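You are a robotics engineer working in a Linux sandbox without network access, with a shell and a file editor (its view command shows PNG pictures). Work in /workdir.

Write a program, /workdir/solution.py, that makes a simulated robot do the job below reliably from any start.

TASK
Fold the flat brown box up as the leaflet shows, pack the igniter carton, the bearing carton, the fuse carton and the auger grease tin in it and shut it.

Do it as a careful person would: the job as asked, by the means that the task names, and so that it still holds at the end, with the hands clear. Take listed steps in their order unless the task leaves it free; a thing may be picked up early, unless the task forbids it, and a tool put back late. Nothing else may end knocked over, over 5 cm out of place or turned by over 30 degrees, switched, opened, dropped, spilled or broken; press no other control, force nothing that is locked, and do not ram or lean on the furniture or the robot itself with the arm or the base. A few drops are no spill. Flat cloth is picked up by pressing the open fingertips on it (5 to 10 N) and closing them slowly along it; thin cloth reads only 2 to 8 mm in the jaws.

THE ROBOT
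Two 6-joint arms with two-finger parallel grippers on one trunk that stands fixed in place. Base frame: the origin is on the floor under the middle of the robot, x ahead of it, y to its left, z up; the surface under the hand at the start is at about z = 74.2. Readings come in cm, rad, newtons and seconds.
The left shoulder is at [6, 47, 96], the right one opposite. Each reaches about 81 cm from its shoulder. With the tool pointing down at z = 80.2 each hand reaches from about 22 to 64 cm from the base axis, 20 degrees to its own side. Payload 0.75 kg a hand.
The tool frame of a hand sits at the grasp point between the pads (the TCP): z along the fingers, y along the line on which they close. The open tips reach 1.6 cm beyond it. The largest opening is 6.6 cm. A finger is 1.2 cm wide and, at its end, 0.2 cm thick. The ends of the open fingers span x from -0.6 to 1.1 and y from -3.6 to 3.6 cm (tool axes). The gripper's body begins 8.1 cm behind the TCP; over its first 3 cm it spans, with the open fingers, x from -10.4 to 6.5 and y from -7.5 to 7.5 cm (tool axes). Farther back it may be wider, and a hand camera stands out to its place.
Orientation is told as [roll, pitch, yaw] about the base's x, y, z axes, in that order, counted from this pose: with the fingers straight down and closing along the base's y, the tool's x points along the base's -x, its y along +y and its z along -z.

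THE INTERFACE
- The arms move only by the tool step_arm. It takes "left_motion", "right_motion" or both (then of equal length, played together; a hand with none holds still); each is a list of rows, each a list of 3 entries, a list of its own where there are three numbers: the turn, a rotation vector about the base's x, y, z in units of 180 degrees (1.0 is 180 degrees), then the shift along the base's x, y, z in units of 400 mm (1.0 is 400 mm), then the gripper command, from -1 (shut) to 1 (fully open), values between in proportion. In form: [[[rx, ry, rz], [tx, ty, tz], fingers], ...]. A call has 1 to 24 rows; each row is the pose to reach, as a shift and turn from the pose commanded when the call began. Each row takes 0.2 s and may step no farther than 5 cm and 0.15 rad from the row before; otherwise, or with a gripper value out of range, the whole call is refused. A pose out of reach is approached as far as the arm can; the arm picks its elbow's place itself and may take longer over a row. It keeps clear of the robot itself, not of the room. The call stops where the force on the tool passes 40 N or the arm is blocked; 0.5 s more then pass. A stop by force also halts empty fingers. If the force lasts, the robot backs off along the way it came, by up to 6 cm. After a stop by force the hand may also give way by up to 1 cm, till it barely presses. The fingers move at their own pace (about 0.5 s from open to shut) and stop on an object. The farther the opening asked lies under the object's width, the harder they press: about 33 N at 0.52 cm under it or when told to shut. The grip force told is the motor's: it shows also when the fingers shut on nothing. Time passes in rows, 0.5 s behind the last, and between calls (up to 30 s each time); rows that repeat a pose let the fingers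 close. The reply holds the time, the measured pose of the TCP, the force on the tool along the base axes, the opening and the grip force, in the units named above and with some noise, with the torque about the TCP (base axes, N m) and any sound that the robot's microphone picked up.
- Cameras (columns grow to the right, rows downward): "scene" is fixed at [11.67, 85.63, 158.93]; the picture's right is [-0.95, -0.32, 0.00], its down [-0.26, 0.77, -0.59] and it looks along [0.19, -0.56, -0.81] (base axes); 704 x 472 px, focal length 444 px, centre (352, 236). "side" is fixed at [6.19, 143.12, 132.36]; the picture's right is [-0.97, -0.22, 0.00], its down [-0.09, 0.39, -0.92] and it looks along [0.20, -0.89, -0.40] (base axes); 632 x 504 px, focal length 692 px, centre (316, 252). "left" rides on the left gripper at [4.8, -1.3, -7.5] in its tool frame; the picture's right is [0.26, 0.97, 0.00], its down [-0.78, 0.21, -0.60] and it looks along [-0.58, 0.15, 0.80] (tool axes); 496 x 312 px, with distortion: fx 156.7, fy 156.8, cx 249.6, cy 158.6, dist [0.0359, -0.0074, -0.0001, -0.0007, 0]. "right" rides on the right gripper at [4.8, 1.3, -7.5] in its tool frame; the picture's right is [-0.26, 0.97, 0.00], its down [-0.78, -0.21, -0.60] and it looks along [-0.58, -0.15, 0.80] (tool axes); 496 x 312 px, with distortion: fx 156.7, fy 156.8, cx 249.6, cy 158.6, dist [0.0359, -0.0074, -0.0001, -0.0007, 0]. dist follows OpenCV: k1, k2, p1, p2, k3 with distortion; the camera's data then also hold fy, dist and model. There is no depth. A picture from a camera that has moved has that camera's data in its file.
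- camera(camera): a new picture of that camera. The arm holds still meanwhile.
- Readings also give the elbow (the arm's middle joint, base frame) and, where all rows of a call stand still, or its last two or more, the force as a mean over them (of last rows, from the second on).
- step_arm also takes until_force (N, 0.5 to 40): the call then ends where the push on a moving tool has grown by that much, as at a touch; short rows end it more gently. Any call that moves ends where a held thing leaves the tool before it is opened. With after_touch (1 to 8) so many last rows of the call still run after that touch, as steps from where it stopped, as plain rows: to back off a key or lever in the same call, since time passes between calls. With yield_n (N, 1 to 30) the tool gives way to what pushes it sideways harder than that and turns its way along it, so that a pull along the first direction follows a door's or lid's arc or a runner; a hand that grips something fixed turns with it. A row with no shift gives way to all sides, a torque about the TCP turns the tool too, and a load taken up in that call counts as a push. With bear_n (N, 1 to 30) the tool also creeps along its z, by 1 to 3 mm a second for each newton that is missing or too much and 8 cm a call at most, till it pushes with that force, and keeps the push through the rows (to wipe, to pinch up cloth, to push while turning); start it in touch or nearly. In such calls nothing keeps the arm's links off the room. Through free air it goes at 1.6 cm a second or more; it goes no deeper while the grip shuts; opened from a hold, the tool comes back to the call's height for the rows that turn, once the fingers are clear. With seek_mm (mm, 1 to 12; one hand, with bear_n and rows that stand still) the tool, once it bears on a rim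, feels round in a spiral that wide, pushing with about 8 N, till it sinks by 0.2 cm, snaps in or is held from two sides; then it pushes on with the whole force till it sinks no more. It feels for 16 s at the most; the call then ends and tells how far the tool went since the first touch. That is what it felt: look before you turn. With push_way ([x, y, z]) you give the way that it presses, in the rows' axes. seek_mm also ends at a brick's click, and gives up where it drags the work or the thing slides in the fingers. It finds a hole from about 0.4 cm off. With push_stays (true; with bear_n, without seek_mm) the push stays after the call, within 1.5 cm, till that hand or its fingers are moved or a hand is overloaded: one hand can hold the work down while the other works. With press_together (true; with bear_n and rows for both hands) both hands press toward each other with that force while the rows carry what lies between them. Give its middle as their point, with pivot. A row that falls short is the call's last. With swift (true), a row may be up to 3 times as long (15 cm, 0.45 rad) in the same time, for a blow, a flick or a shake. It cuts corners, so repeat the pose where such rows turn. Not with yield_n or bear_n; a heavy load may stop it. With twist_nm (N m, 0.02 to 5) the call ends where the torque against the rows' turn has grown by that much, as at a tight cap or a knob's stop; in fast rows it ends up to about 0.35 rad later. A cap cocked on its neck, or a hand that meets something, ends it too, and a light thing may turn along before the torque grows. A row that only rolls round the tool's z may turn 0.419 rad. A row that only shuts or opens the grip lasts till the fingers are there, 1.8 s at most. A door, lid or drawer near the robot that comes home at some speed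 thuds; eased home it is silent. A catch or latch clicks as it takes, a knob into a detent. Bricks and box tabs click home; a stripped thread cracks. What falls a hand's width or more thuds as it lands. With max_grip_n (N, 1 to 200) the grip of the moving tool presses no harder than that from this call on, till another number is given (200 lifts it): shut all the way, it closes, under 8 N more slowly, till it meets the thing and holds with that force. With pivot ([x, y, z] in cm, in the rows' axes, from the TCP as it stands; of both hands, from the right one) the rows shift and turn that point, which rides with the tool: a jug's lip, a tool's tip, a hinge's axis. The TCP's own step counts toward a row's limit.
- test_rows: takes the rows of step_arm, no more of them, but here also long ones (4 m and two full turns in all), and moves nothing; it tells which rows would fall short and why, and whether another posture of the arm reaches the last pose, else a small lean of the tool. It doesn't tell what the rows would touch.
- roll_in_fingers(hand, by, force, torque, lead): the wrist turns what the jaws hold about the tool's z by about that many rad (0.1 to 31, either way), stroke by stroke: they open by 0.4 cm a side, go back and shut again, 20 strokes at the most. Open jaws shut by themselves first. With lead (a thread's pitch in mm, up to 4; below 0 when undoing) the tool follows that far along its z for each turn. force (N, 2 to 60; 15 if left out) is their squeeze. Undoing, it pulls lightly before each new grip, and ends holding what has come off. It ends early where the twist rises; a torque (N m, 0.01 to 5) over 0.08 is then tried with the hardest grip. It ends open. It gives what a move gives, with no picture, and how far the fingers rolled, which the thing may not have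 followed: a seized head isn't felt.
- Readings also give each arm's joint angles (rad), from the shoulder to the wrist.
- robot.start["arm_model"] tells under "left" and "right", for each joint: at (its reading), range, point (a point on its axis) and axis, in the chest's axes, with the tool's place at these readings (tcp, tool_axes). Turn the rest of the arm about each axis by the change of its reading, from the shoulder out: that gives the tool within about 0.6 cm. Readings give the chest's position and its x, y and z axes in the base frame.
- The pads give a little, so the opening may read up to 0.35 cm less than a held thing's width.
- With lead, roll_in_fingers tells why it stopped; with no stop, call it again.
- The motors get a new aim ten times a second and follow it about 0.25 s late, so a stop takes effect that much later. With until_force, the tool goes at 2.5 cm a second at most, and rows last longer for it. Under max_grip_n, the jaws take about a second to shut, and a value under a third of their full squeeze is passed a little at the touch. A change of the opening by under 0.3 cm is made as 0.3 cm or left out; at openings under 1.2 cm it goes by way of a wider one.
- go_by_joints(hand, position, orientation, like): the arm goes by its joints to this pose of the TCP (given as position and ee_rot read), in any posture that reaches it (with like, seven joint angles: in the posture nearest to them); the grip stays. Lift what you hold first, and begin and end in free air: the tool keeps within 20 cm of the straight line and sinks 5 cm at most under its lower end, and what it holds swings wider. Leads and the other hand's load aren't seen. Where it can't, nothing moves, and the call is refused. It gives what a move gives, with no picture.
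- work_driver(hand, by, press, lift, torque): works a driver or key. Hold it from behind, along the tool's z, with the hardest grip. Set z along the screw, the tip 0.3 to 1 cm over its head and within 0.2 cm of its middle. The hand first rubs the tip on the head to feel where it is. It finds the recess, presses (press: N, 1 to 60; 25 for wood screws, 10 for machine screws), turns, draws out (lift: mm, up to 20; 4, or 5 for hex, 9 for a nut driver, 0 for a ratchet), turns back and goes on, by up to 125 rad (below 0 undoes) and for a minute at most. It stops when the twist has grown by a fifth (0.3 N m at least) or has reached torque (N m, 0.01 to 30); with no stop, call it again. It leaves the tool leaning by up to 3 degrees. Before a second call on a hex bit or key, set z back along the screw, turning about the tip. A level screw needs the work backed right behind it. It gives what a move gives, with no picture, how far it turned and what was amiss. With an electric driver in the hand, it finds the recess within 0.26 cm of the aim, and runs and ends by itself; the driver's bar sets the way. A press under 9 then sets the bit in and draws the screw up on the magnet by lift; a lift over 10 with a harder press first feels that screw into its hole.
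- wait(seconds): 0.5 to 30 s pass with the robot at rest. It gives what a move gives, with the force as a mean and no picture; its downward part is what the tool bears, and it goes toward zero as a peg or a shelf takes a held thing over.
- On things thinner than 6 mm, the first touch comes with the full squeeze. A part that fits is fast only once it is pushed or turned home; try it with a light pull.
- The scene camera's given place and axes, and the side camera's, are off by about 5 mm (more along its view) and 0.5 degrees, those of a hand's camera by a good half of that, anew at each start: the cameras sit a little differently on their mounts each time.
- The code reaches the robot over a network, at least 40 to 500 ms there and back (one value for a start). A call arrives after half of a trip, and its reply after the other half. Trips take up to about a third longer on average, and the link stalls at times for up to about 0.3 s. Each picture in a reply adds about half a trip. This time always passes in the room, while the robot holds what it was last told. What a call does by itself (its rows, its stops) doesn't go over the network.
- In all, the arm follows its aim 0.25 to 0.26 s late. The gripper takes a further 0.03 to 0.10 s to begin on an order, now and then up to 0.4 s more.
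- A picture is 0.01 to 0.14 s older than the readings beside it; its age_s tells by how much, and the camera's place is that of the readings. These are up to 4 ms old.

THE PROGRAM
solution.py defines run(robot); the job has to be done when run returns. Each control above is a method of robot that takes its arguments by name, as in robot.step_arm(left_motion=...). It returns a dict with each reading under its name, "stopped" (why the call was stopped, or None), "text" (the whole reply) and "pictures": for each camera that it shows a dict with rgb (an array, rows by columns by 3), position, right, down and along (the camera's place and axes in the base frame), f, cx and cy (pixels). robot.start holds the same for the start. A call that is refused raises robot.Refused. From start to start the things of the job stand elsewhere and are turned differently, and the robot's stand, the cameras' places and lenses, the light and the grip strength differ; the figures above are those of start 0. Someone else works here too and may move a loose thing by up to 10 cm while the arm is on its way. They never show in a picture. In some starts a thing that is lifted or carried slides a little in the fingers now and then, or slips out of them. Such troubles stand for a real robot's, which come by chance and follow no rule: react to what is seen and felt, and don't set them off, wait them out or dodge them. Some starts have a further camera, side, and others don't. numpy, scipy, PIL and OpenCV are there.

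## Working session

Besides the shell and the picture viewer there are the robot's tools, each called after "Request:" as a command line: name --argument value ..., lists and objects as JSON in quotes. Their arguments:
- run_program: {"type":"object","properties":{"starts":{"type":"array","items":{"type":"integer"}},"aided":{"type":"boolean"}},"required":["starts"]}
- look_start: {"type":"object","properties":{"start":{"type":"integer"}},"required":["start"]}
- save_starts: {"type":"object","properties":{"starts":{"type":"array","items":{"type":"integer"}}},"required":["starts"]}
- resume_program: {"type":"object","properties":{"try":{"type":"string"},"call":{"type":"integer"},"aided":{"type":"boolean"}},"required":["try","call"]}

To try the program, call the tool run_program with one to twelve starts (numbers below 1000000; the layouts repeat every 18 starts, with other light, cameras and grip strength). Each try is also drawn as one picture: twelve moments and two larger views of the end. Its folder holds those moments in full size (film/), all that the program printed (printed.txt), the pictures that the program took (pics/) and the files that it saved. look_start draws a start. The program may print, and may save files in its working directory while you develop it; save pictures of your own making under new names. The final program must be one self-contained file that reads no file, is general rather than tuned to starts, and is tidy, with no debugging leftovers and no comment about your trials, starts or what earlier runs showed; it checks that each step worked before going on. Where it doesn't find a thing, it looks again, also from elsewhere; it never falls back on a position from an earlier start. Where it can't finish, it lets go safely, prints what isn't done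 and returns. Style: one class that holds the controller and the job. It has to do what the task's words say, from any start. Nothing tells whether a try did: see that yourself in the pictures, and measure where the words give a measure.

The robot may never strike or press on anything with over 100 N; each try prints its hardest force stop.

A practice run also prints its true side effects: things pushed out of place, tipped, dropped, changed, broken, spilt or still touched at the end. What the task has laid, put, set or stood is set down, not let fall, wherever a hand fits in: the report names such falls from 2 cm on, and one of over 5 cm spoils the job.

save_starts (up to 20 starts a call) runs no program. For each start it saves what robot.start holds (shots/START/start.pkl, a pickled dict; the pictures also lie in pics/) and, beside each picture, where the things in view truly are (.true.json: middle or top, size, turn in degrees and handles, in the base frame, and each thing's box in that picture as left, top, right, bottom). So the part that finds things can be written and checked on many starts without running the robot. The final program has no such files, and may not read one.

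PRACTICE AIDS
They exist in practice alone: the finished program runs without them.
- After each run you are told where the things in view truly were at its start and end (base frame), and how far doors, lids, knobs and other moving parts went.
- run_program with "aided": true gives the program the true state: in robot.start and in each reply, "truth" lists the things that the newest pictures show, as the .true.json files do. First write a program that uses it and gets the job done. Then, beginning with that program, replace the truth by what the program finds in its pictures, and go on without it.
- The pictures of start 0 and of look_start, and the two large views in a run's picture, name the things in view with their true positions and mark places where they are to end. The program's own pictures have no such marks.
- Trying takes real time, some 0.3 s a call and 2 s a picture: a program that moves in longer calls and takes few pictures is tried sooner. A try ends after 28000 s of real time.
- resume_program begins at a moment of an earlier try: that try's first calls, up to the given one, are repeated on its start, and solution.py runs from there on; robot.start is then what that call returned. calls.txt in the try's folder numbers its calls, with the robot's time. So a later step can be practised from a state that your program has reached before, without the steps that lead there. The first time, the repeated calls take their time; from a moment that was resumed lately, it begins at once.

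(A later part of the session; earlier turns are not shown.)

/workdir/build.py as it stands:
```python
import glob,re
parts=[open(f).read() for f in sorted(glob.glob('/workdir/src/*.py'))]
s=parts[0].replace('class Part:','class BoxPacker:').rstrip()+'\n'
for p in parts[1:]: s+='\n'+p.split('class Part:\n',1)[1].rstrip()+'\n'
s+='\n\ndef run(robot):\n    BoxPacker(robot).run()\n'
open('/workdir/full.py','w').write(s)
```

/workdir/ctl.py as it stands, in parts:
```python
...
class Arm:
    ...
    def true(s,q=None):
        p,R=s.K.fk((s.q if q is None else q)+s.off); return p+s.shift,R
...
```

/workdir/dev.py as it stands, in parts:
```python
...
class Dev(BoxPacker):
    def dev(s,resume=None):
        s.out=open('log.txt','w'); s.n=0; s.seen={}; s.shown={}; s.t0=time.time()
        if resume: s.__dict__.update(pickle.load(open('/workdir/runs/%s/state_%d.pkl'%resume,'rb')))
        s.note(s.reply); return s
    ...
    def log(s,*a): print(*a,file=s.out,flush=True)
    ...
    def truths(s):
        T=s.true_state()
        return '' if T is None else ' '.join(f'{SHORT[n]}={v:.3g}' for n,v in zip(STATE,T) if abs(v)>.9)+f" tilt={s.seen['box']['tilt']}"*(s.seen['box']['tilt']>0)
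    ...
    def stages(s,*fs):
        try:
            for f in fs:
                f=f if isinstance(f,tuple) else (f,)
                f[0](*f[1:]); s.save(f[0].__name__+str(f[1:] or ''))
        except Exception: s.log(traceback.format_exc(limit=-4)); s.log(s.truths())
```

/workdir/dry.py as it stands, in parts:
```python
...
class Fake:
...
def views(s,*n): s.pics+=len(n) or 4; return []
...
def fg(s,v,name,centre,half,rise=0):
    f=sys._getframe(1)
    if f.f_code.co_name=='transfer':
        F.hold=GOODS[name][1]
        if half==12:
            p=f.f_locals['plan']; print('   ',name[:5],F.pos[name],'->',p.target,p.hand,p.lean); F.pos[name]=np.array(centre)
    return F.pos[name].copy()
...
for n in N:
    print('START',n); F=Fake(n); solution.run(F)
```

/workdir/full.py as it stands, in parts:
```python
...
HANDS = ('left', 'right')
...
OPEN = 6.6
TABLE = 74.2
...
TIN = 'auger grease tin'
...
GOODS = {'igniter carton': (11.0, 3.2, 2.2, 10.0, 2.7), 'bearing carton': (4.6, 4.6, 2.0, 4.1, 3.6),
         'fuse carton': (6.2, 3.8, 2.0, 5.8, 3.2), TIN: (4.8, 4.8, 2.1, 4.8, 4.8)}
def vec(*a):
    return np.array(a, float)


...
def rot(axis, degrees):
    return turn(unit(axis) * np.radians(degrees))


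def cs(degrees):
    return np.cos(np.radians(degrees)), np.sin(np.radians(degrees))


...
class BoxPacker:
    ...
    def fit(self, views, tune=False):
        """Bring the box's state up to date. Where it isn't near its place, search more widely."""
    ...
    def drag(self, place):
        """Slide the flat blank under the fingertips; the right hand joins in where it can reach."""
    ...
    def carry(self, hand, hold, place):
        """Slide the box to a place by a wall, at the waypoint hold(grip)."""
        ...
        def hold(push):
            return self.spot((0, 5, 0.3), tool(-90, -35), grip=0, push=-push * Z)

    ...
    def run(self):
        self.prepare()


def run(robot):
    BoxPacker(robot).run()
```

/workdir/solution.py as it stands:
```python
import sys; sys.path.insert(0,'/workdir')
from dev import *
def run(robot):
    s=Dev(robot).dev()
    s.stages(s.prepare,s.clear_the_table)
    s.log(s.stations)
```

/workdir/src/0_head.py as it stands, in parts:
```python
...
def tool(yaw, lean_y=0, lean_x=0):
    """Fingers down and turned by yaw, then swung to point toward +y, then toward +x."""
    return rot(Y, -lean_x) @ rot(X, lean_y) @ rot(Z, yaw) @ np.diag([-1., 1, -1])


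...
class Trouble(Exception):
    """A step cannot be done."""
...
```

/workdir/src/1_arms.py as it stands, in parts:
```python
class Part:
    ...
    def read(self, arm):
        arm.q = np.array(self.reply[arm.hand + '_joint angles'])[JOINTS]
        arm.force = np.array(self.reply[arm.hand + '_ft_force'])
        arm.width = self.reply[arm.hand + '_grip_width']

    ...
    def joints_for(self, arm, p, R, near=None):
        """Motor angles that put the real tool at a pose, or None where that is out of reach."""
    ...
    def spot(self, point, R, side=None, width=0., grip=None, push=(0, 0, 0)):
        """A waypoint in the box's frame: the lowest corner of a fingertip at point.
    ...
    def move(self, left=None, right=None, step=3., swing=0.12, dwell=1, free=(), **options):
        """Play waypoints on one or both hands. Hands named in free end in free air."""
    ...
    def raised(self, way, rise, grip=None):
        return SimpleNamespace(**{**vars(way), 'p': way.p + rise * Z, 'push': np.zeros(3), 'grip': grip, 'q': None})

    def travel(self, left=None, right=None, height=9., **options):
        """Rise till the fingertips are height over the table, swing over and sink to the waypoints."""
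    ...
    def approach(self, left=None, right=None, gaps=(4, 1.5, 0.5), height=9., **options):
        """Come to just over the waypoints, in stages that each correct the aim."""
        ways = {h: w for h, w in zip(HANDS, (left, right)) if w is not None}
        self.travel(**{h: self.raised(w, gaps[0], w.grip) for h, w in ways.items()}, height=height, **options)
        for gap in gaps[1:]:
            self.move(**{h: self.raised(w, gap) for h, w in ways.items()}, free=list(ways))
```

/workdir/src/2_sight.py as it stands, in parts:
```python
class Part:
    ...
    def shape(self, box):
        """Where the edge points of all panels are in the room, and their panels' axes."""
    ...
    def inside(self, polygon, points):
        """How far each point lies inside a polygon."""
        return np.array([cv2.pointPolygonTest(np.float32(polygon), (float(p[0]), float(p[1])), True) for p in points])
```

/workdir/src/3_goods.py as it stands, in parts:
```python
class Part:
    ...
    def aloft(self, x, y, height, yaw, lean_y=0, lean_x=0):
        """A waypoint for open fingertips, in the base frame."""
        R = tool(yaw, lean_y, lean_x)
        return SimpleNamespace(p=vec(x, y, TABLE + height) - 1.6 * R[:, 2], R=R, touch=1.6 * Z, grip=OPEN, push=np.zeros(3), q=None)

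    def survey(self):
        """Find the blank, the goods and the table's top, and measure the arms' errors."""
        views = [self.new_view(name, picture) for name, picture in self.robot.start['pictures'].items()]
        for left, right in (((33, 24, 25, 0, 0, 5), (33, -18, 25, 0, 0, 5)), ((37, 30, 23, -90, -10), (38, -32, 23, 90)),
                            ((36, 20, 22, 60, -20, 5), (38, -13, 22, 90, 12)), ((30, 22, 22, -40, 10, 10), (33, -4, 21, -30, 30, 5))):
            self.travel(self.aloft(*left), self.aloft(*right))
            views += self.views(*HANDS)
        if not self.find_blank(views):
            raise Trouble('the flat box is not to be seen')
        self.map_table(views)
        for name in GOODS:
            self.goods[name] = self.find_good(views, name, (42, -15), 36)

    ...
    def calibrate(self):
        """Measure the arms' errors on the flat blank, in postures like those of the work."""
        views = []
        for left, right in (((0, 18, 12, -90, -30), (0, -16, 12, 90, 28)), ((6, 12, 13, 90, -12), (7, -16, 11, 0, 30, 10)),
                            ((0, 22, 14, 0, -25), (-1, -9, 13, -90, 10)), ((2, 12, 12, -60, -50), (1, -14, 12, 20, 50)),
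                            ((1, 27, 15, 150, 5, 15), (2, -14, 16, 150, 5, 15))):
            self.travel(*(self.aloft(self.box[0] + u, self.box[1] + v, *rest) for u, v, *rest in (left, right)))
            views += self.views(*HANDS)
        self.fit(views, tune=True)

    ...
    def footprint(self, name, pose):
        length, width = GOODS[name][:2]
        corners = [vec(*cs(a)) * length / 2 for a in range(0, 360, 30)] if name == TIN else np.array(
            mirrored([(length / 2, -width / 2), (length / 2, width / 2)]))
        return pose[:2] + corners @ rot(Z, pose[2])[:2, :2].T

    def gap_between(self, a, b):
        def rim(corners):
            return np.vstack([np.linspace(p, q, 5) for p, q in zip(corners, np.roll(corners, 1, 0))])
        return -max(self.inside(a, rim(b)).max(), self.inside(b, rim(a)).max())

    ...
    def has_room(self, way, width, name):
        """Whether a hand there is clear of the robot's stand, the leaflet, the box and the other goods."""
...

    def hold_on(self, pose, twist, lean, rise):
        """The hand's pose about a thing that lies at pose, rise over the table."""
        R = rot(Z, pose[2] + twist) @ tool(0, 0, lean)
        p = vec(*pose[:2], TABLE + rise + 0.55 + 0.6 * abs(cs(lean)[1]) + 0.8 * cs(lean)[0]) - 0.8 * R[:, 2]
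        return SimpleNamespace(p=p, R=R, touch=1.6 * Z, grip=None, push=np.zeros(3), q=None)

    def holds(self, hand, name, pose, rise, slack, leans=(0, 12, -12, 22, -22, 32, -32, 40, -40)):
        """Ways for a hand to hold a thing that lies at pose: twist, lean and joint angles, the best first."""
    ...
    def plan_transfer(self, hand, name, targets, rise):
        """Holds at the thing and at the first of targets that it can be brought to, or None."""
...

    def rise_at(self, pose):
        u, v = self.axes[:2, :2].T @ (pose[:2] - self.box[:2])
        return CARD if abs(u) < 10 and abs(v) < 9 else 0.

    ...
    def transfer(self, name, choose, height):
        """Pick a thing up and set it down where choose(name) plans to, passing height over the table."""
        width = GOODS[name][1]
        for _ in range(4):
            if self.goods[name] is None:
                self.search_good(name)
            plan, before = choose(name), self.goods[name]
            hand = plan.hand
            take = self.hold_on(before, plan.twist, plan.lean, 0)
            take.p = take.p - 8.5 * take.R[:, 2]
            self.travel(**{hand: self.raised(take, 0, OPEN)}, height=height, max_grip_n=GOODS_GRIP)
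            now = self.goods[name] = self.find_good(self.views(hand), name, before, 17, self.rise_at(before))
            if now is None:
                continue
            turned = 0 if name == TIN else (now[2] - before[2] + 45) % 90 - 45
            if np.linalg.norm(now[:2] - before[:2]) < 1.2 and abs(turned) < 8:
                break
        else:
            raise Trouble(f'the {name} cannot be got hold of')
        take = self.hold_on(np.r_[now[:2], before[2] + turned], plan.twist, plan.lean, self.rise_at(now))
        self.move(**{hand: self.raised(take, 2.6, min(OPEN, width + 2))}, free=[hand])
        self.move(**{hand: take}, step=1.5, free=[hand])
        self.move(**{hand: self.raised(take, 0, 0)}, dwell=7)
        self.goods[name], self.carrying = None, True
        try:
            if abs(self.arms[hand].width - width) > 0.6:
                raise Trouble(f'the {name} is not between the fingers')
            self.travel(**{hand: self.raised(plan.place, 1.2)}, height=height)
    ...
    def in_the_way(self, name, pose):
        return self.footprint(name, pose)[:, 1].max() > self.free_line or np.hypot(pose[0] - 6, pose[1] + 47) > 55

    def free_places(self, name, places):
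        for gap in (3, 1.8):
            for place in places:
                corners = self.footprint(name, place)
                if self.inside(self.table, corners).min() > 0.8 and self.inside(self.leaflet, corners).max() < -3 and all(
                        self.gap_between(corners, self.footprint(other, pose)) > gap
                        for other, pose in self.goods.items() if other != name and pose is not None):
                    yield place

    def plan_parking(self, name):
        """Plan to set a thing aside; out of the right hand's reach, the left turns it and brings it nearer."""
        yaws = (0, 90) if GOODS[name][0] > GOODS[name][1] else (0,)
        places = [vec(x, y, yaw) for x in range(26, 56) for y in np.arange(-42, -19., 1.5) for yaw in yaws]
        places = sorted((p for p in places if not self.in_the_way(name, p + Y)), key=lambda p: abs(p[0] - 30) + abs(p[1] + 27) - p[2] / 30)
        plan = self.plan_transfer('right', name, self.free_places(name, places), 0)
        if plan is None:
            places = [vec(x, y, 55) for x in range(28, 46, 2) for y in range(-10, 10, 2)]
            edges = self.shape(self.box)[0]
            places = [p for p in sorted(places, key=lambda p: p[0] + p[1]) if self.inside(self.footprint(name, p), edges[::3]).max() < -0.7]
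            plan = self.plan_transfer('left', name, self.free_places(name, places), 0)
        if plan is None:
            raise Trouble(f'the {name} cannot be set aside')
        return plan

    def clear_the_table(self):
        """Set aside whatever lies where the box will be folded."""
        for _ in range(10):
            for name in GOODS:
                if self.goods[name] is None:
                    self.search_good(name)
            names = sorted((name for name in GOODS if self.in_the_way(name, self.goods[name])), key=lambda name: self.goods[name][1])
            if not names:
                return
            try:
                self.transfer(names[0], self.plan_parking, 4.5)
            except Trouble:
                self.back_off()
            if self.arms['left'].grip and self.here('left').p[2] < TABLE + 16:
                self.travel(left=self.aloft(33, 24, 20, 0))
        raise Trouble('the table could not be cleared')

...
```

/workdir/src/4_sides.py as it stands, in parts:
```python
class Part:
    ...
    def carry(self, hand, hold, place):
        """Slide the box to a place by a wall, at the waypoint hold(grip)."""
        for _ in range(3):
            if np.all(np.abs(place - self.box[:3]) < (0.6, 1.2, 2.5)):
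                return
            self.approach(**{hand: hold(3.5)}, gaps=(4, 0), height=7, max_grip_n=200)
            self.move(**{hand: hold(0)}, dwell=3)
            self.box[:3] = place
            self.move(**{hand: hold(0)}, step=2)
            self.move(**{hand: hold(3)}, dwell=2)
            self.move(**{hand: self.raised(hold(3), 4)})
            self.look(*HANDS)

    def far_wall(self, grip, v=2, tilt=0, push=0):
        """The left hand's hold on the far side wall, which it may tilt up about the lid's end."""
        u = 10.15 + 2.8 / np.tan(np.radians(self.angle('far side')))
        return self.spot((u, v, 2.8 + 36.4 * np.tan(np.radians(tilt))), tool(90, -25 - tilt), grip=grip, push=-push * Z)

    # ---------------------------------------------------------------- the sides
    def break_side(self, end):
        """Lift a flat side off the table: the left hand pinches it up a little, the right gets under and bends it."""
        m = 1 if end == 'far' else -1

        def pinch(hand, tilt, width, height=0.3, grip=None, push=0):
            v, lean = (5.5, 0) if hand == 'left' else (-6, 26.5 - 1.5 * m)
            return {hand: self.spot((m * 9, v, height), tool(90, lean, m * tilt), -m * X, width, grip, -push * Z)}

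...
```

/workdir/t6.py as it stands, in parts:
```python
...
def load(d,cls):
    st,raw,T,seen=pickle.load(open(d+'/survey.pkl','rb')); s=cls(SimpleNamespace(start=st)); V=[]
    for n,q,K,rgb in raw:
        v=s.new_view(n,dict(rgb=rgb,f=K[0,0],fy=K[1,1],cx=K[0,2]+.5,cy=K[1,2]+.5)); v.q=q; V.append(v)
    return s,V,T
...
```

View /workdir/start0/pics/000_scene.png

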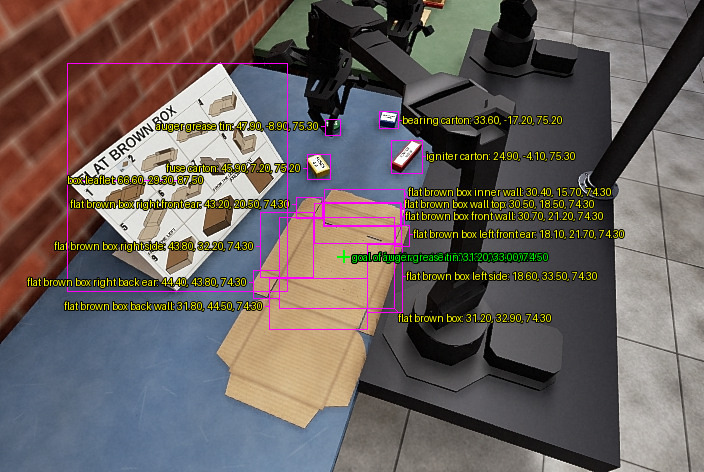

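```bash
cd /workdir && python3 - <<'E'
import json,glob
for n in range(18):
    T={}
    for p in sorted(glob.glob(f'shots/{n}/pics/*.true.json')):
        for t in json.load(open(p))['things']: T[t['name']]=t
    def f(k):
        t=T.get(k)
        return '-' if not t else '(%.0f,%.0f,%.0f)'%(t['centre'][0],t['centre'][1],t['yaw'])
    print(n,*[f(k) for k in ('flat brown box','box leaflet','igniter carton','bearing carton','fuse carton','auger grease tin')],[k for k in T if 'box' not in k and 'carton' not in k and 'tin' not in k])
E
for d in $(ls -d runs/058*); do echo $d; cat $d/log.txt | cut -c1-200 | head -20; done
```

```text
0 (31,33,-3) (67,29,-101) (25,-4,-105) (34,-17,5) (46,7,137) (48,-9,30) []
1 (43,12,9) - (40,-28,156) (60,-23,119) (44,-19,-176) (37,-41,-98) []
2 (34,28,4) - (38,-15,122) (25,-11,-21) (26,1,69) (44,3,21) []
3 (34,25,-19) (63,18,-101) (34,-7,100) (23,-6,-85) (35,-20,176) (44,-5,112) []
4 (36,9,3) - (40,-17,-72) (51,-25,140) (37,-29,-78) (53,-12,-42) []
5 (48,28,20) - (39,-0,118) (52,-13,29) (28,-7,99) (51,-2,-59) []
6 (39,18,-11) - (29,-9,-131) (54,-9,97) (47,-17,105) (45,-8,15) []
7 (31,24,9) (62,31,-88) (31,-3,-84) (33,-21,-47) (42,-2,94) (39,-10,59) []
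8 (28,28,4) (65,27,-103) (30,-0,6) (24,-10,-98) (40,-20,-111) (44,0,168) []
9 (28,15,23) (61,19,-87) (35,-37,180) (22,-26,-153) (44,-10,83) (25,-14,-73) []
10 (38,10,0) - (33,-21,33) (33,-36,-99) (45,-30,-36) (57,-8,-125) []
11 (34,12,9) - (41,-11,24) (47,-24,48) (57,-8,66) (33,-19,-171) []
12 (40,10,23) - (37,-23,-79) (53,-25,-90) (48,-16,92) (49,-39,-178) []
13 (45,22,-12) - (28,-8,7) (38,-12,160) (40,-22,9) (48,-3,100) []
14 (34,19,-8) (61,17,-92) (28,-12,178) (47,-19,10) (32,-29,56) (42,-9,148) []
15 (30,16,-20) - (30,-30,-5) (48,-15,-91) (33,-21,32) (26,-9,95) []
16 (32,15,-1) - (33,-19,-59) (44,-25,-164) (50,-15,-30) (34,-31,-118) []
17 (39,25,11) - (45,-4,-6) (25,-22,86) (36,-13,42) (53,-13,173) []
runs/058_start0
== survey saved 15 clock None real 23
#15  31.1 32.5 -3.2 e[-0.1 -0.4 -0.3] q=1.00
igniter carton [24.22 -4.59 74.05] [ -0.68  -0.49 179.05]
bearing carton [ 33.07 -17.7    4.09] [-0.53 -0.5  -0.91]
fuse carton [ 45.66   6.86 138.01] [-0.24 -0.34  1.01]
auger grease tin [47.4  -9.66 90.  ] [-0.5  -0.76 60.  ]
scene [-0.25 -1.01 -0.99] [-0.57  0.23 -0.33] [] []
right [ 0.1  -0.09 -0.09] [-0.08 -0.08  0.01] [ 0.03 -0.04  0.02] [-0.44  0.13 -0.08 -1.3   2.48  0.14]
left [-0.16  0.22  0.24] [ 0.16  0.11 -0.03] [-0.02  0.06 -0.1 ] [ 0.4  -0.31 -0.01  0.85  0.13  2.06]
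side [0.11 0.48 0.08] [-0.19 -0.32 -0.28] [] []
== report saved 15 clock None real 23
runs/058_start14
== survey saved 15 clock None real 26
#15  34.3 18.5 -8.4 e[ 0.5 -0.2 -0.1] q=0.99
igniter carton [ 29.04 -12.42 180.  ] [ 0.64 -0.22  2.  ]
bearing carton [ 47.52 -19.13   9.46] [ 0.62 -0.33 -0.54]
fuse carton [ 32.27 -29.65  56.31] [ 0.37 -0.25  0.31]
auger grease tin [42.84 -9.6  90.  ] [  0.54  -0.3  -58.  ]
scene [ 0.25 -0.55 -0.56] [ 0.03 -0.69  0.2 ] [] []
right [ 0.4  -0.06  0.13] [0.19 0.02 0.03] [-0.04 -0.01 -0.02] [ 0.15 -0.22  0.05 -0.4  -1.78  2.01]
left [-0.28 -0.12 -0.27] [ 0.19 -0.12  0.04] [0.   0.05 0.03] [-0.31 -0.06 -0.61  0.98 -0.33 -2.4 ]
side [ 0.57 -0.39 -0.27] [-0.27  0.02 -0.  ] [] []
== report saved 15 clock None real 26
runs/058_start5
== survey saved 15 clock None real 27
#15  47.7 28.0 19.8 e[ 0.1 -0.1 -0.2] q=1.00
igniter carton [ 38.86  -0.19 117.51] [-0.14  0.01 -0.49]
bearing carton [ 51.6  -13.18  29.05] [-0.2  -0.08  0.05]
fuse carton [27.95 -7.07 99.46] [ 0.05 -0.17  0.46]
auger grease tin [ 50.32  -2.03 141.84] [ -0.38  -0.33 200.84]
scene [ 0.36 -0.56 -0.99] [ 0.13  0.22 -0.2 ] [] []
right [ 0.14 -0.22 -0.22] [ 0.11 -0.34  0.04] [ 0.04 -0.03  0.01] [-0.5  -0.1  -0.05  0.61  1.42  1.92]
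left [-0.69  0.11  0.26] [0.27 0.05 0.01] [-0.06  0.03 -0.07] [ 0.56 -0.28  0.52 -1.11 -0.64 -0.88]
side [ 0.08  0.41 -0.24] [ 0.04 -0.04 -0.05] [] []
== report saved 15 clock None real 27
runs/058_start9
== survey saved 15 clock None real 28
#15  28.7 14.4 22.4 e[ 0.2 -0.6 -0.3] q=1.00
igniter carton [ 35.4  -37.68 180.  ] [ 0.   -0.48  0.  ]
bearing carton [ 22.04 -26.21  26.57] [  0.14  -0.51 179.57]
fuse carton [ 43.94 -10.69  83.29] [ 0.14 -0.49  0.29]
auger grease tin [ 25.32 -14.52  45.  ] [  0.12  -0.32 118.  ]
scene [-0.16  0.18  0.38] [ 0.17 -0.03 -0.36] [] []
right [ 0.28 -0.37  0.21] [0.01 0.04 0.04] [ 0.02 -0.02 -0.03] [ 0.25  0.55 -0.18 -3.15  0.86  0.93]
left [-0.28  0.33  0.09] [ 0.21 -0.27 -0.01] [-0.04  0.03 -0.06] [-0.5  -0.37  0.08  3.53 -1.28 -0.52]
side [ 0.53 -0.18 -0.21] [-0.02  0.55  0.03] [] []
== report saved 15 clock None real 28
```

```bash
cd /workdir && python3 - <<'E'
p='src/3_goods.py'; s=open(p).read()
a=s.index("    def free_places"); b=s.index("    def clear_the_table")
s=s[:a]+'''    def free_places(self, name, places):
        for gap in (2.4, 1.0):
            for place in places:
                corners = self.footprint(name, place)
                if self.inside(self.table, corners).min() > 0.8 and self.inside(self.leaflet, corners).max() < -3 and all(
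                        self.gap_between(corners, self.footprint(other, pose)) > gap
                        for other, pose in self.goods.items() if other != name and pose is not None):
                    yield place

    def plan_parking(self, name):
        """Plan to set a thing aside; out of the right hand's reach, the left turns it and brings it nearer."""
        yaws = (0, 90) if GOODS[name][0] > GOODS[name][1] else (0,)
        places = [vec(x, y, yaw) for x in range(25, 57) for y in np.arange(-40, -19., 1.) for yaw in yaws]
        places = [p for p in places if not self.in_the_way(name, p + 0.7 * Y)]
        places.sort(key=lambda p: p[0] - (GOODS[name][0] > 10) * 4 * (p[2] == 0) + 0.6 * abs(p[1] + 23))
        plan = self.plan_transfer('right', name, self.free_places(name, places), 0)
        if plan is None and not any(self.holds('right', name, self.goods[name], 0, 2)):
            places = [vec(x, y, 55) for x in range(28, 46, 2) for y in range(-4, 10, 2)]
            edges = self.shape(self.box)[0]
            places = [p for p in sorted(places, key=lambda p: p[0] + p[1]) if self.inside(self.footprint(name, p), edges[::3]).max() < -0.7]
            plan = self.plan_transfer('left', name, self.free_places(name, places), 0)
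        if plan is None:
            raise Trouble(f'the {name} cannot be set aside')
        return plan

'''+s[b:]
open(p,'w').write(s)
E
python3 build.py; sed -i 's/    s.log(s.stations)//' solution.py; timeout 550 python3 dry.py 0 1 2 3 4 5 6 7 8 9 10 11 12 13 14 15 16 17 2>&1 | grep -v "== prepare" | grep -v '^  File\|^    [a-z^~]\|Traceback\|^$' | cut -c1-200
```

```text
START 0
                   ~~~~~~^^^^^^
full.Trouble: the igniter carton cannot be set aside
                   ~~~~~~^^^^^^
full.Trouble: the igniter carton cannot be set aside
During handling of the above exception, another exception occurred:
    Dev.back_off=lambda s:(print(traceback.format_exc(limit=-2)),1/0)
                                                                 ~^~
ZeroDivisionError: division by zero
START 1
== clear_the_table calls 22 pics 12 clock 48 r j2<53 j3>62 j5>37 j4<20 j6<153 
START 2
== clear_the_table calls 51 pics 18 clock 102 r j2<56 j3>59 j5>24 j4<20 j6<114 l j2<49 j3>79 j5>34 j4<71 j6<117 
START 3
== clear_the_table calls 43 pics 16 clock 92 r j2<48 j3>71 j5>37 j4<20 j6<144 
START 4
== clear_the_table calls 22 pics 12 clock 48 r j2<55 j3>58 j5>32 j4<20 j6<139 
START 5
== clear_the_table calls 40 pics 16 clock 82 r j2<57 j3>58 j5>35 j4<32 j6<157 
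START 6
== clear_the_table calls 42 pics 16 clock 87 r j2<54 j3>58 j5>41 j4<20 j6<154 
START 7
== clear_the_table calls 41 pics 16 clock 82 r j2<53 j3>61 j5>36 j4<20 j6<144 
START 8
== clear_the_table calls 41 pics 16 clock 80 r j2<51 j3>68 j5>23 j4<21 j6<147 
START 9
== clear_the_table calls 23 pics 12 clock 51 r j2<49 j3>67 j5>15 j4<20 j6<108 
START 10
== clear_the_table calls 22 pics 12 clock 48 r j2<54 j3>66 j5>31 j4<27 j6<157 
START 11
== clear_the_table calls 32 pics 14 clock 68 r j2<57 j3>60 j5>26 j4<29 j6<157 
START 12
== clear_the_table calls 22 pics 12 clock 49 r j2<44 j3>79 j5>32 j4<20 j6<152 
START 13
== clear_the_table calls 33 pics 14 clock 69 r j2<54 j3>61 j5>41 j4<20 j6<157 
START 14
== clear_the_table calls 33 pics 14 clock 71 r j2<53 j3>54 j5>35 j4<20 j6<159 
START 15
== clear_the_table calls 32 pics 14 clock 65 r j2<49 j3>66 j5>21 j4<20 j6<144 
START 16
== clear_the_table calls 23 pics 12 clock 50 r j2<49 j3>69 j5>32 j4<20 j6<152 
START 17
== clear_the_table calls 31 pics 14 clock 60 r j2<54 j3>59 j5>24 j4<20 j6<69 
```

```bash
cd /workdir && python3 - <<'E'
p='src/3_goods.py'; s=open(p).read()
a=s.index("    def hold_on"); b=s.index("    def rise_at")
s=s[:a]+'''    def hold_on(self, pose, rise, twist, lean, tilt=0):
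        """The hand's pose about a thing that lies at pose, rise over the table."""
        R = rot(Z, pose[2] + twist) @ tool(0, tilt, lean)
        p = vec(*pose[:2], TABLE + rise + 0.55 + 0.6 * abs(cs(lean)[1]) + 0.8 * cs(lean)[0] + abs(tilt) / 40) - 0.8 * R[:, 2]
        return SimpleNamespace(p=p, R=R, touch=1.6 * Z, grip=None, push=np.zeros(3), q=None)

    def holds(self, hand, name, pose, rise, slack, leans=(0, 12, -12, 22, -22, 32, -32, 40, -40), tilt=0):
        """Ways for a hand to hold a thing that lies at pose: twist, lean, tilt and joint angles, the best first."""
        length, width = GOODS[name][:2]
        arm = self.arms[hand]
        for lean in leans:
            found = []
            for twist in range(0, 360, 20 if name == TIN else 90 if length == width else 180):
                way = self.hold_on(pose, rise, twist, lean, tilt)
                if np.hypot(*(way.p - 20 * way.R[:, 2] - arm.points[1])[:2]) > 55.5:
                    continue
                q = self.joints_for(arm, way.p, way.R)
                if q is not None and abs(q[5]) < 2.8 and q[4] > 0.3 and self.has_room(way, min(OPEN, width + slack), name):
                    found.append((abs(q[5]) + 2 * abs(q[3]), twist, lean, tilt, q))
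            yield from (hold[1:] for hold in sorted(found, key=lambda hold: hold[0]))

    def takes(self, hand, name):
        """The holds on a thing where it lies; with the jaws aslant only if there is no other way."""
        pose = self.goods[name]
        for tilts in ((0,), (12, -12), (20, -20)):
            found = [hold for tilt in tilts for hold in self.holds(hand, name, pose, self.rise_at(pose), 2, tilt=tilt)]
            if found:
                return found
        return []

    def plan_transfer(self, hand, name, targets, rise):
        """Holds at the thing and at the first of targets that it can be brought to, or None."""
        takes = self.takes(hand, name)
        leans = list(dict.fromkeys(take[1] for take in takes))
        for target in targets if takes else ():
            for twist, lean, _, q in self.holds(hand, name, target, rise, 0.9, leans):
                take = min((take for take in takes if take[1] == lean), key=lambda take: abs(take[3][5] - q[5]))
                return SimpleNamespace(hand=hand, take=take[:3], target=target, place=self.hold_on(target, rise, twist, lean))

'''+s[b:]
s=s.replace("self.hold_on(before, plan.twist, plan.lean, 0)","self.hold_on(before, 0, *plan.take)")
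s=s.replace("self.hold_on(np.r_[now[:2], before[2] + turned], plan.twist, plan.lean, self.rise_at(now))","self.hold_on(np.r_[now[:2], before[2] + turned], self.rise_at(now), *plan.take)")
s=s.replace("not any(self.holds('right', name, self.goods[name], 0, 2))","not self.takes('right', name)")
open(p,'w').write(s)
p='dry.py'; s=open(p).read()
s=s.replace("print('   ',name[:5],F.pos[name],'->',p.target,p.hand,p.lean)","print('  >',name[:5],F.pos[name].round(),'->',p.target,p.hand,p.take) if p.take[1:]!=(0,0) or p.hand=='left' else 0")
s=s.replace("Dev.back_off=lambda s:(print(traceback.format_exc(limit=-2)),1/0)","Dev.back_off=lambda s:(print('BACK OFF',repr(sys.exc_info()[1]),[f.name for f in traceback.extract_tb(sys.exc_info()[2])]),sys.exit())")
s=s.replace("    print('START',n); F=Fake(n); solution.run(F)","    print('START',n); F=Fake(n)\n    try: solution.run(F)\n    except SystemExit: pass")
open(p,'w').write(s)
p='dev.py'; s=open(p).read()
s=s.replace("except Exception: s.log(traceback.format_exc(limit=-4)); s.log(s.truths())","except Exception as e: s.log('FAILED',repr(e),[f'{f.name}:{f.lineno}' for f in traceback.extract_tb(e.__traceback__)[1:]]); s.log(s.truths())")
open(p,'w').write(s)
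E
python3 build.py; timeout 550 python3 dry.py 0 2 3 5 6 7 8 9 11 15 2>&1 | grep -v "== prepare" | cut -c1-200
```

```text
START 0
  > beari [ 34. -17.   5.] -> [ 25. -23.   0.] right (180, 12, 0)
  > auger [48. -9. 30.] -> [ 33. -23.   0.] right (0, 12, 0)
  > ignit [  25.   -4. -105.] -> [ 44. -23.   0.] right (180, 0, 12)
  > fuse  [ 46.   7. 137.] -> [28. -4. 55.] left (180, 12, 0)
== clear_the_table calls 51 pics 18 clock 101 r j2<51 j3>63 j5>18 j4<20 j6<147 l j2<50 j3>64 j5>46 j4<14 j6<68 
START 2
  > beari [ 25. -11. -21.] -> [ 39. -23.   0.] right (180, 12, 0)
  > fuse  [26.  1. 69.] -> [ 46. -23.  90.] right (0, 0, 12)
  > auger [44.  3. 21.] -> [ 53. -23.   0.] right (20, 22, 0)
== clear_the_table calls 41 pics 16 clock 82 r j2<56 j3>59 j5>24 j4<20 j6<114 
START 3
  > fuse  [ 35. -20. 176.] -> [ 25. -23.   0.] right (0, 12, 0)
  > beari [ 23.  -6. -85.] -> [ 48. -23.   0.] right (270, 12, 0)
  > auger [ 44.  -5. 112.] -> [ 55. -26.   0.] right (300, 12, 0)
== clear_the_table calls 43 pics 16 clock 92 r j2<48 j3>71 j5>37 j4<20 j6<144 
START 5
  > beari [ 52. -13.  29.] -> [ 25. -23.   0.] right (0, 12, 0)
  > auger [ 51.  -2. -59.] -> [ 39. -23.   0.] right (140, 32, 0)
  > ignit [ 39.  -0. 118.] -> [ 50. -23.   0.] right (0, 12, 0)
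== clear_the_table calls 40 pics 16 clock 82 r j2<57 j3>58 j5>35 j4<32 j6<157 
START 6
  > fuse  [ 47. -17. 105.] -> [ 25. -23.   0.] right (0, 12, 0)
  > beari [54. -9. 97.] -> [ 33. -23.   0.] right (270, 22, 0)
== clear_the_table calls 42 pics 16 clock 87 r j2<54 j3>58 j5>41 j4<20 j6<154 
START 7
  > beari [ 33. -21. -47.] -> [ 25. -23.   0.] right (180, 12, 0)
  > fuse  [42. -2. 94.] -> [ 54. -23.  90.] right (0, 12, 0)
== clear_the_table calls 41 pics 16 clock 82 r j2<53 j3>61 j5>36 j4<20 j6<144 
START 8
  > fuse  [  40.  -20. -111.] -> [ 25. -25.   0.] right (180, 12, 0)
  > beari [ 24. -10. -98.] -> [ 33. -25.   0.] right (270, 12, 0)
  > auger [ 44.   0. 168.] -> [ 55. -25.   0.] right (240, 22, 0)
== clear_the_table calls 41 pics 16 clock 80 r j2<51 j3>68 j5>23 j4<21 j6<147 
START 9
  > auger [ 25. -14. -73.] -> [ 29. -23.   0.] right (220, 12, 0)
== clear_the_table calls 23 pics 12 clock 52 r j2<49 j3>67 j5>18 j4<20 j6<108 
START 11
  > auger [  33.  -19. -171.] -> [ 25. -23.   0.] right (340, 12, 0)
  > fuse  [57. -8. 66.] -> [ 33. -23.   0.] right (0, 32, 0)
== clear_the_table calls 32 pics 14 clock 68 r j2<57 j3>60 j5>26 j4<29 j6<157 
START 15
  > fuse  [ 33. -21.  32.] -> [ 25. -23.   0.] right (0, 12, 0)
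== clear_the_table calls 32 pics 14 clock 65 r j2<49 j3>66 j5>21 j4<20 j6<144 
```

```bash
cd /workdir && sed -i 's/for x in range(25, 57) for y in np.arange(-40, -19., 1.)/for x in range(27, 57) for y in np.arange(-40, -19., 1.)/' src/3_goods.py && python3 build.py && cat > solution.py <<'E'
import sys; sys.path.insert(0,'/workdir')
from dev import *
def run(robot):
    s=Dev(robot).dev()
    s.stages(s.prepare,s.clear_the_table,lambda:s.drag(s.stations['far']),s.calibrate,(s.fold_side,'far'),lambda:s.carry('left',s.far_wall,s.stations['near']),(s.fold_side,'near'))
E
timeout 550 python3 dry.py 0 2 3 7 8 9 14 2>&1 | grep -v "== prepare\|  > " | cut -c1-220
```

```text
START 0
== clear_the_table calls 50 pics 18 clock 96 r j2<53 j3>58 j5>20 j4<20 j6<69 l j2<50 j3>64 j5>46 j4<14 j6<68 
== <lambda> calls 56 pics 22 clock 111 l j2<38 j3>95 j5>24 j4<60 j6<134 r j2<45 j3>58 j5>61 j4<13 j6<66 
== calibrate calls 63 pics 32 clock 139 l j2<15 j3>104 j5>42 j4<76 j6<165 r j2<30 j3>78 j5>29 j4<83 j6<145 
== fold_side('far',) calls 89 pics 40 clock 197 l j2<49 j3>67 j5>27 j4<78 j6<165 r j2<57 j3>57 j5>14 j4<91 j6<86 {'hands': (np.float64(1.4), 'move')}
== <lambda> calls 96 pics 44 clock 211 l j2<52 j3>60 j5>40 j4<31 j6<115 r j2<22 j3>76 j5>61 j4<15 j6<49 {'lleaf': (np.float64(0.4), 'move')}
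== fold_side('near',) calls 121 pics 52 clock 263 l j2<38 j3>93 j5>32 j4<60 j6<152 r j2<53 j3>74 j5>19 j4<52 j6<68 {'hands': (np.float64(0.9), 'move')}
START 2
== clear_the_table calls 41 pics 16 clock 82 r j2<56 j3>59 j5>24 j4<20 j6<114 
== <lambda> calls 47 pics 20 clock 95 l j2<36 j3>99 j5>21 j4<60 j6<119 r j2<28 j3>86 j5>36 j4<13 j6<49 
== calibrate calls 54 pics 30 clock 123 l j2<15 j3>104 j5>42 j4<76 j6<165 r j2<30 j3>78 j5>29 j4<83 j6<145 
== fold_side('far',) calls 80 pics 38 clock 181 l j2<48 j3>70 j5>24 j4<83 j6<165 r j2<59 j3>51 j5>11 j4<93 j6<86 {'hands': (np.float64(1.3), 'move')}
== <lambda> calls 87 pics 42 clock 195 l j2<52 j3>60 j5>38 j4<31 j6<115 r j2<22 j3>76 j5>61 j4<15 j6<49 
== fold_side('near',) calls 112 pics 50 clock 247 l j2<38 j3>93 j5>32 j4<60 j6<152 r j2<53 j3>74 j5>19 j4<52 j6<68 {'hands': (np.float64(0.9), 'move')}
START 3
== clear_the_table calls 42 pics 16 clock 88 r j2<48 j3>71 j5>31 j4<20 j6<129 
== <lambda> calls 48 pics 20 clock 101 l j2<27 j3>105 j5>25 j4<52 j6<128 r j2<59 j3>50 j5>28 j4<28 j6<55 
FAILED Trouble('the left hand cannot reach [33.6 40.2 90.7]') ['calibrate:640', 'travel:315']

START 7
== clear_the_table calls 40 pics 16 clock 77 r j2<53 j3>61 j5>31 j4<20 j6<77 
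== <lambda> calls 46 pics 20 clock 91 l j2<32 j3>105 j5>21 j4<76 j6<133 r j2<64 j3>41 j5>23 j4<39 j6<74 
== calibrate calls 53 pics 30 clock 119 l j2<15 j3>104 j5>42 j4<76 j6<165 r j2<30 j3>78 j5>29 j4<83 j6<145 
== fold_side('far',) calls 79 pics 38 clock 177 l j2<49 j3>68 j5>26 j4<80 j6<165 r j2<58 j3>54 j5>13 j4<92 j6<86 {'hands': (np.float64(1.4), 'move')}
== <lambda> calls 86 pics 42 clock 190 l j2<49 j3>67 j5>39 j4<31 j6<121 r j2<23 j3>75 j5>61 j4<15 j6<49 {'lleaf': (np.float64(-0.8), 'move')}
== fold_side('near',) calls 111 pics 50 clock 242 l j2<37 j3>92 j5>25 j4<66 j6<161 r j2<56 j3>66 j5>25 j4<47 j6<81 {'hands': (np.float64(1.0), 'move'), 'lstand': (np.float64(1.0), 'move')}
START 8
== clear_the_table calls 42 pics 16 clock 83 r j2<51 j3>68 j5>24 j4<20 j6<123 
== <lambda> calls 48 pics 20 clock 97 l j2<39 j3>93 j5>22 j4<68 j6<127 r j2<29 j3>86 j5>37 j4<13 j6<49 
== calibrate calls 55 pics 30 clock 125 l j2<15 j3>104 j5>42 j4<76 j6<165 r j2<30 j3>79 j5>29 j4<83 j6<145 
== fold_side('far',) calls 81 pics 38 clock 183 l j2<48 j3>70 j5>24 j4<83 j6<165 r j2<59 j3>50 j5>11 j4<93 j6<86 {'hands': (np.float64(1.3), 'move')}
== <lambda> calls 88 pics 42 clock 197 l j2<54 j3>57 j5>38 j4<31 j6<127 r j2<17 j3>83 j5>61 j4<16 j6<49 {'lleaf': (np.float64(-0.6), 'move')}
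== fold_side('near',) calls 113 pics 50 clock 249 l j2<41 j3>85 j5>25 j4<60 j6<163 r j2<52 j3>76 j5>24 j4<52 j6<92 {'hands': (np.float64(1.0), 'move'), 'lstand': (np.float64(1.0), 'move')}
START 9
== clear_the_table calls 23 pics 12 clock 52 r j2<49 j3>67 j5>18 j4<20 j6<108 
== <lambda> calls 29 pics 16 clock 65 l j2<34 j3>103 j5>10 j4<103 j6<126 r j2<55 j3>59 j5>23 j4<34 j6<74 
== calibrate calls 36 pics 26 clock 93 l j2<15 j3>104 j5>42 j4<76 j6<165 r j2<30 j3>78 j5>29 j4<83 j6<145 
== fold_side('far',) calls 62 pics 34 clock 151 l j2<49 j3>68 j5>26 j4<80 j6<165 r j2<58 j3>54 j5>13 j4<92 j6<86 {'hands': (np.float64(1.4), 'move')}
== <lambda> calls 69 pics 38 clock 165 l j2<48 j3>68 j5>39 j4<31 j6<126 r j2<19 j3>82 j5>61 j4<15 j6<49 {'lleaf': (np.float64(-1.1), 'move')}
== fold_side('near',) calls 94 pics 46 clock 217 l j2<38 j3>91 j5>22 j4<67 j6<166 r j2<53 j3>72 j5>25 j4<49 j6<90 {'hands': (np.float64(1.0), 'move'), 'lstand': (np.float64(-0.2), 'move')}
START 14
== clear_the_table calls 31 pics 14 clock 62 r j2<48 j3>68 j5>31 j4<20 j6<69 
== <lambda> calls 37 pics 18 clock 75 l j2<30 j3>105 j5>24 j4<51 j6<117 r j2<49 j3>72 j5>25 j4<38 j6<72 
== calibrate calls 44 pics 28 clock 103 l j2<16 j3>103 j5>42 j4<76 j6<165 r j2<31 j3>78 j5>30 j4<82 j6<145 
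== fold_side('far',) calls 70 pics 36 clock 161 l j2<50 j3>66 j5>27 j4<77 j6<165 r j2<57 j3>56 j5>14 j4<90 j6<86 {'hands': (np.float64(1.4), 'move'), 'lleaf': (np.float64(1.1), 'move'), 'rleaf': (np.float64(1.0), 'move')
== <lambda> calls 77 pics 40 clock 174 l j2<49 j3>67 j5>41 j4<31 j6<122 r j2<17 j3>84 j5>61 j4<15 j6<48 {'lleaf': (np.float64(-1.1), 'move')}
== fold_side('near',) calls 102 pics 48 clock 226 l j2<37 j3>93 j5>25 j4<66 j6<162 r j2<51 j3>78 j5>21 j4<50 j6<84 {'hands': (np.float64(0.9), 'move'), 'lstand': (np.float64(-0.8), 'move')}
```

```bash
cd /workdir && python3 - <<'E'
p='src/3_goods.py'; s=open(p).read()
a=s.index("        for left, right in (((0, 18, 12"); b=s.index("            views += self.views(*HANDS)\n        self.fit(views, tune=True)")
s=s[:a]+'''        for left, right in (((33, 26, 12, -90, -30), (33, -8, 12, 90, 28)), ((39, 20, 13, 90, -12), (40, -8, 11, 0, 30, 10)),
                            ((33, 30, 14, 0, -25), (32, -1, 13, -90, 10)), ((35, 20, 12, -60, -50), (34, -6, 12, 20, 50)),
                            ((34, 34, 15, 150, 5, 15), (35, -6, 16, 150, 5, 15))):
            self.travel(self.aloft(*left), self.aloft(*right))
'''+s[b:]
open(p,'w').write(s)
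p='src/4_sides.py'; s=open(p).read()
a=s.index("    def far_wall"); b=s.index("    # ---------------------------------------------------------------- the sides")
s=s[:a]+'''    def far_wall(self, grip):
        """The left hand's hold on the far side wall, leaning in and away from what stands beyond."""
        return self.spot((9.45, 2, 2.6), tool(90, -22, 16), grip=grip)

'''+s[b:]
s=s.replace("self.approach(**{hand: hold(3.5)}, gaps=(4, 0), height=7, max_grip_n=200)","self.approach(**{hand: hold(4.5)}, gaps=(4, 0), height=7, max_grip_n=200)")
s=s.replace("""            self.move(**{hand: hold(3)}, dwell=2)
            self.move(**{hand: self.raised(hold(3), 4)})""","""            self.move(**{hand: hold(4.5)}, dwell=2)
            self.move(**{hand: self.raised(hold(4.5), 4)})""")
open(p,'w').write(s)
E
python3 build.py; timeout 550 python3 dry.py 3 9 14 2>&1 | grep -v "== prepare\|  > " | cut -c1-220 | sed 's/np.float64//g' | grep "START\|{\|FAIL"
```

```text
START 3
== fold_side('far',) calls 81 pics 38 clock 188 l j2<45 j3>76 j5>33 j4<73 j6<165 r j2<66 j3>37 j5>24 j4<67 j6<86 {'hands': ((1.3), 'move'), 'rleaf': ((0.5), 'move')}
== fold_side('near',) calls 113 pics 50 clock 253 l j2<35 j3>102 j5>33 j4<62 j6<144 r j2<58 j3>63 j5>23 j4<54 j6<53 {'hands': ((0.8), 'move'), 'rstand': ((-0.3), 'move'), 'lstand': ((0.7), '
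START 9
== fold_side('far',) calls 62 pics 34 clock 151 l j2<49 j3>68 j5>26 j4<80 j6<165 r j2<58 j3>54 j5>13 j4<92 j6<86 {'hands': ((1.4), 'move')}
== fold_side('near',) calls 94 pics 46 clock 217 l j2<38 j3>91 j5>22 j4<67 j6<166 r j2<53 j3>72 j5>25 j4<49 j6<90 {'hands': ((1.0), 'move'), 'lstand': ((-0.2), 'move')}
START 14
== fold_side('far',) calls 70 pics 36 clock 161 l j2<50 j3>66 j5>27 j4<77 j6<165 r j2<57 j3>56 j5>14 j4<90 j6<86 {'hands': ((1.4), 'move'), 'lleaf': ((1.1), 'move'), 'rleaf': ((1.0), 'move')
== <lambda> calls 77 pics 40 clock 174 l j2<43 j3>80 j5>19 j4<17 j6<133 r j2<17 j3>84 j5>61 j4<15 j6<48 {'lleaf': ((1.4), 'move')}
== fold_side('near',) calls 102 pics 48 clock 226 l j2<37 j3>93 j5>25 j4<66 j6<162 r j2<51 j3>78 j5>21 j4<50 j6<84 {'hands': ((0.9), 'move'), 'lstand': ((-0.8), 'move')}
```

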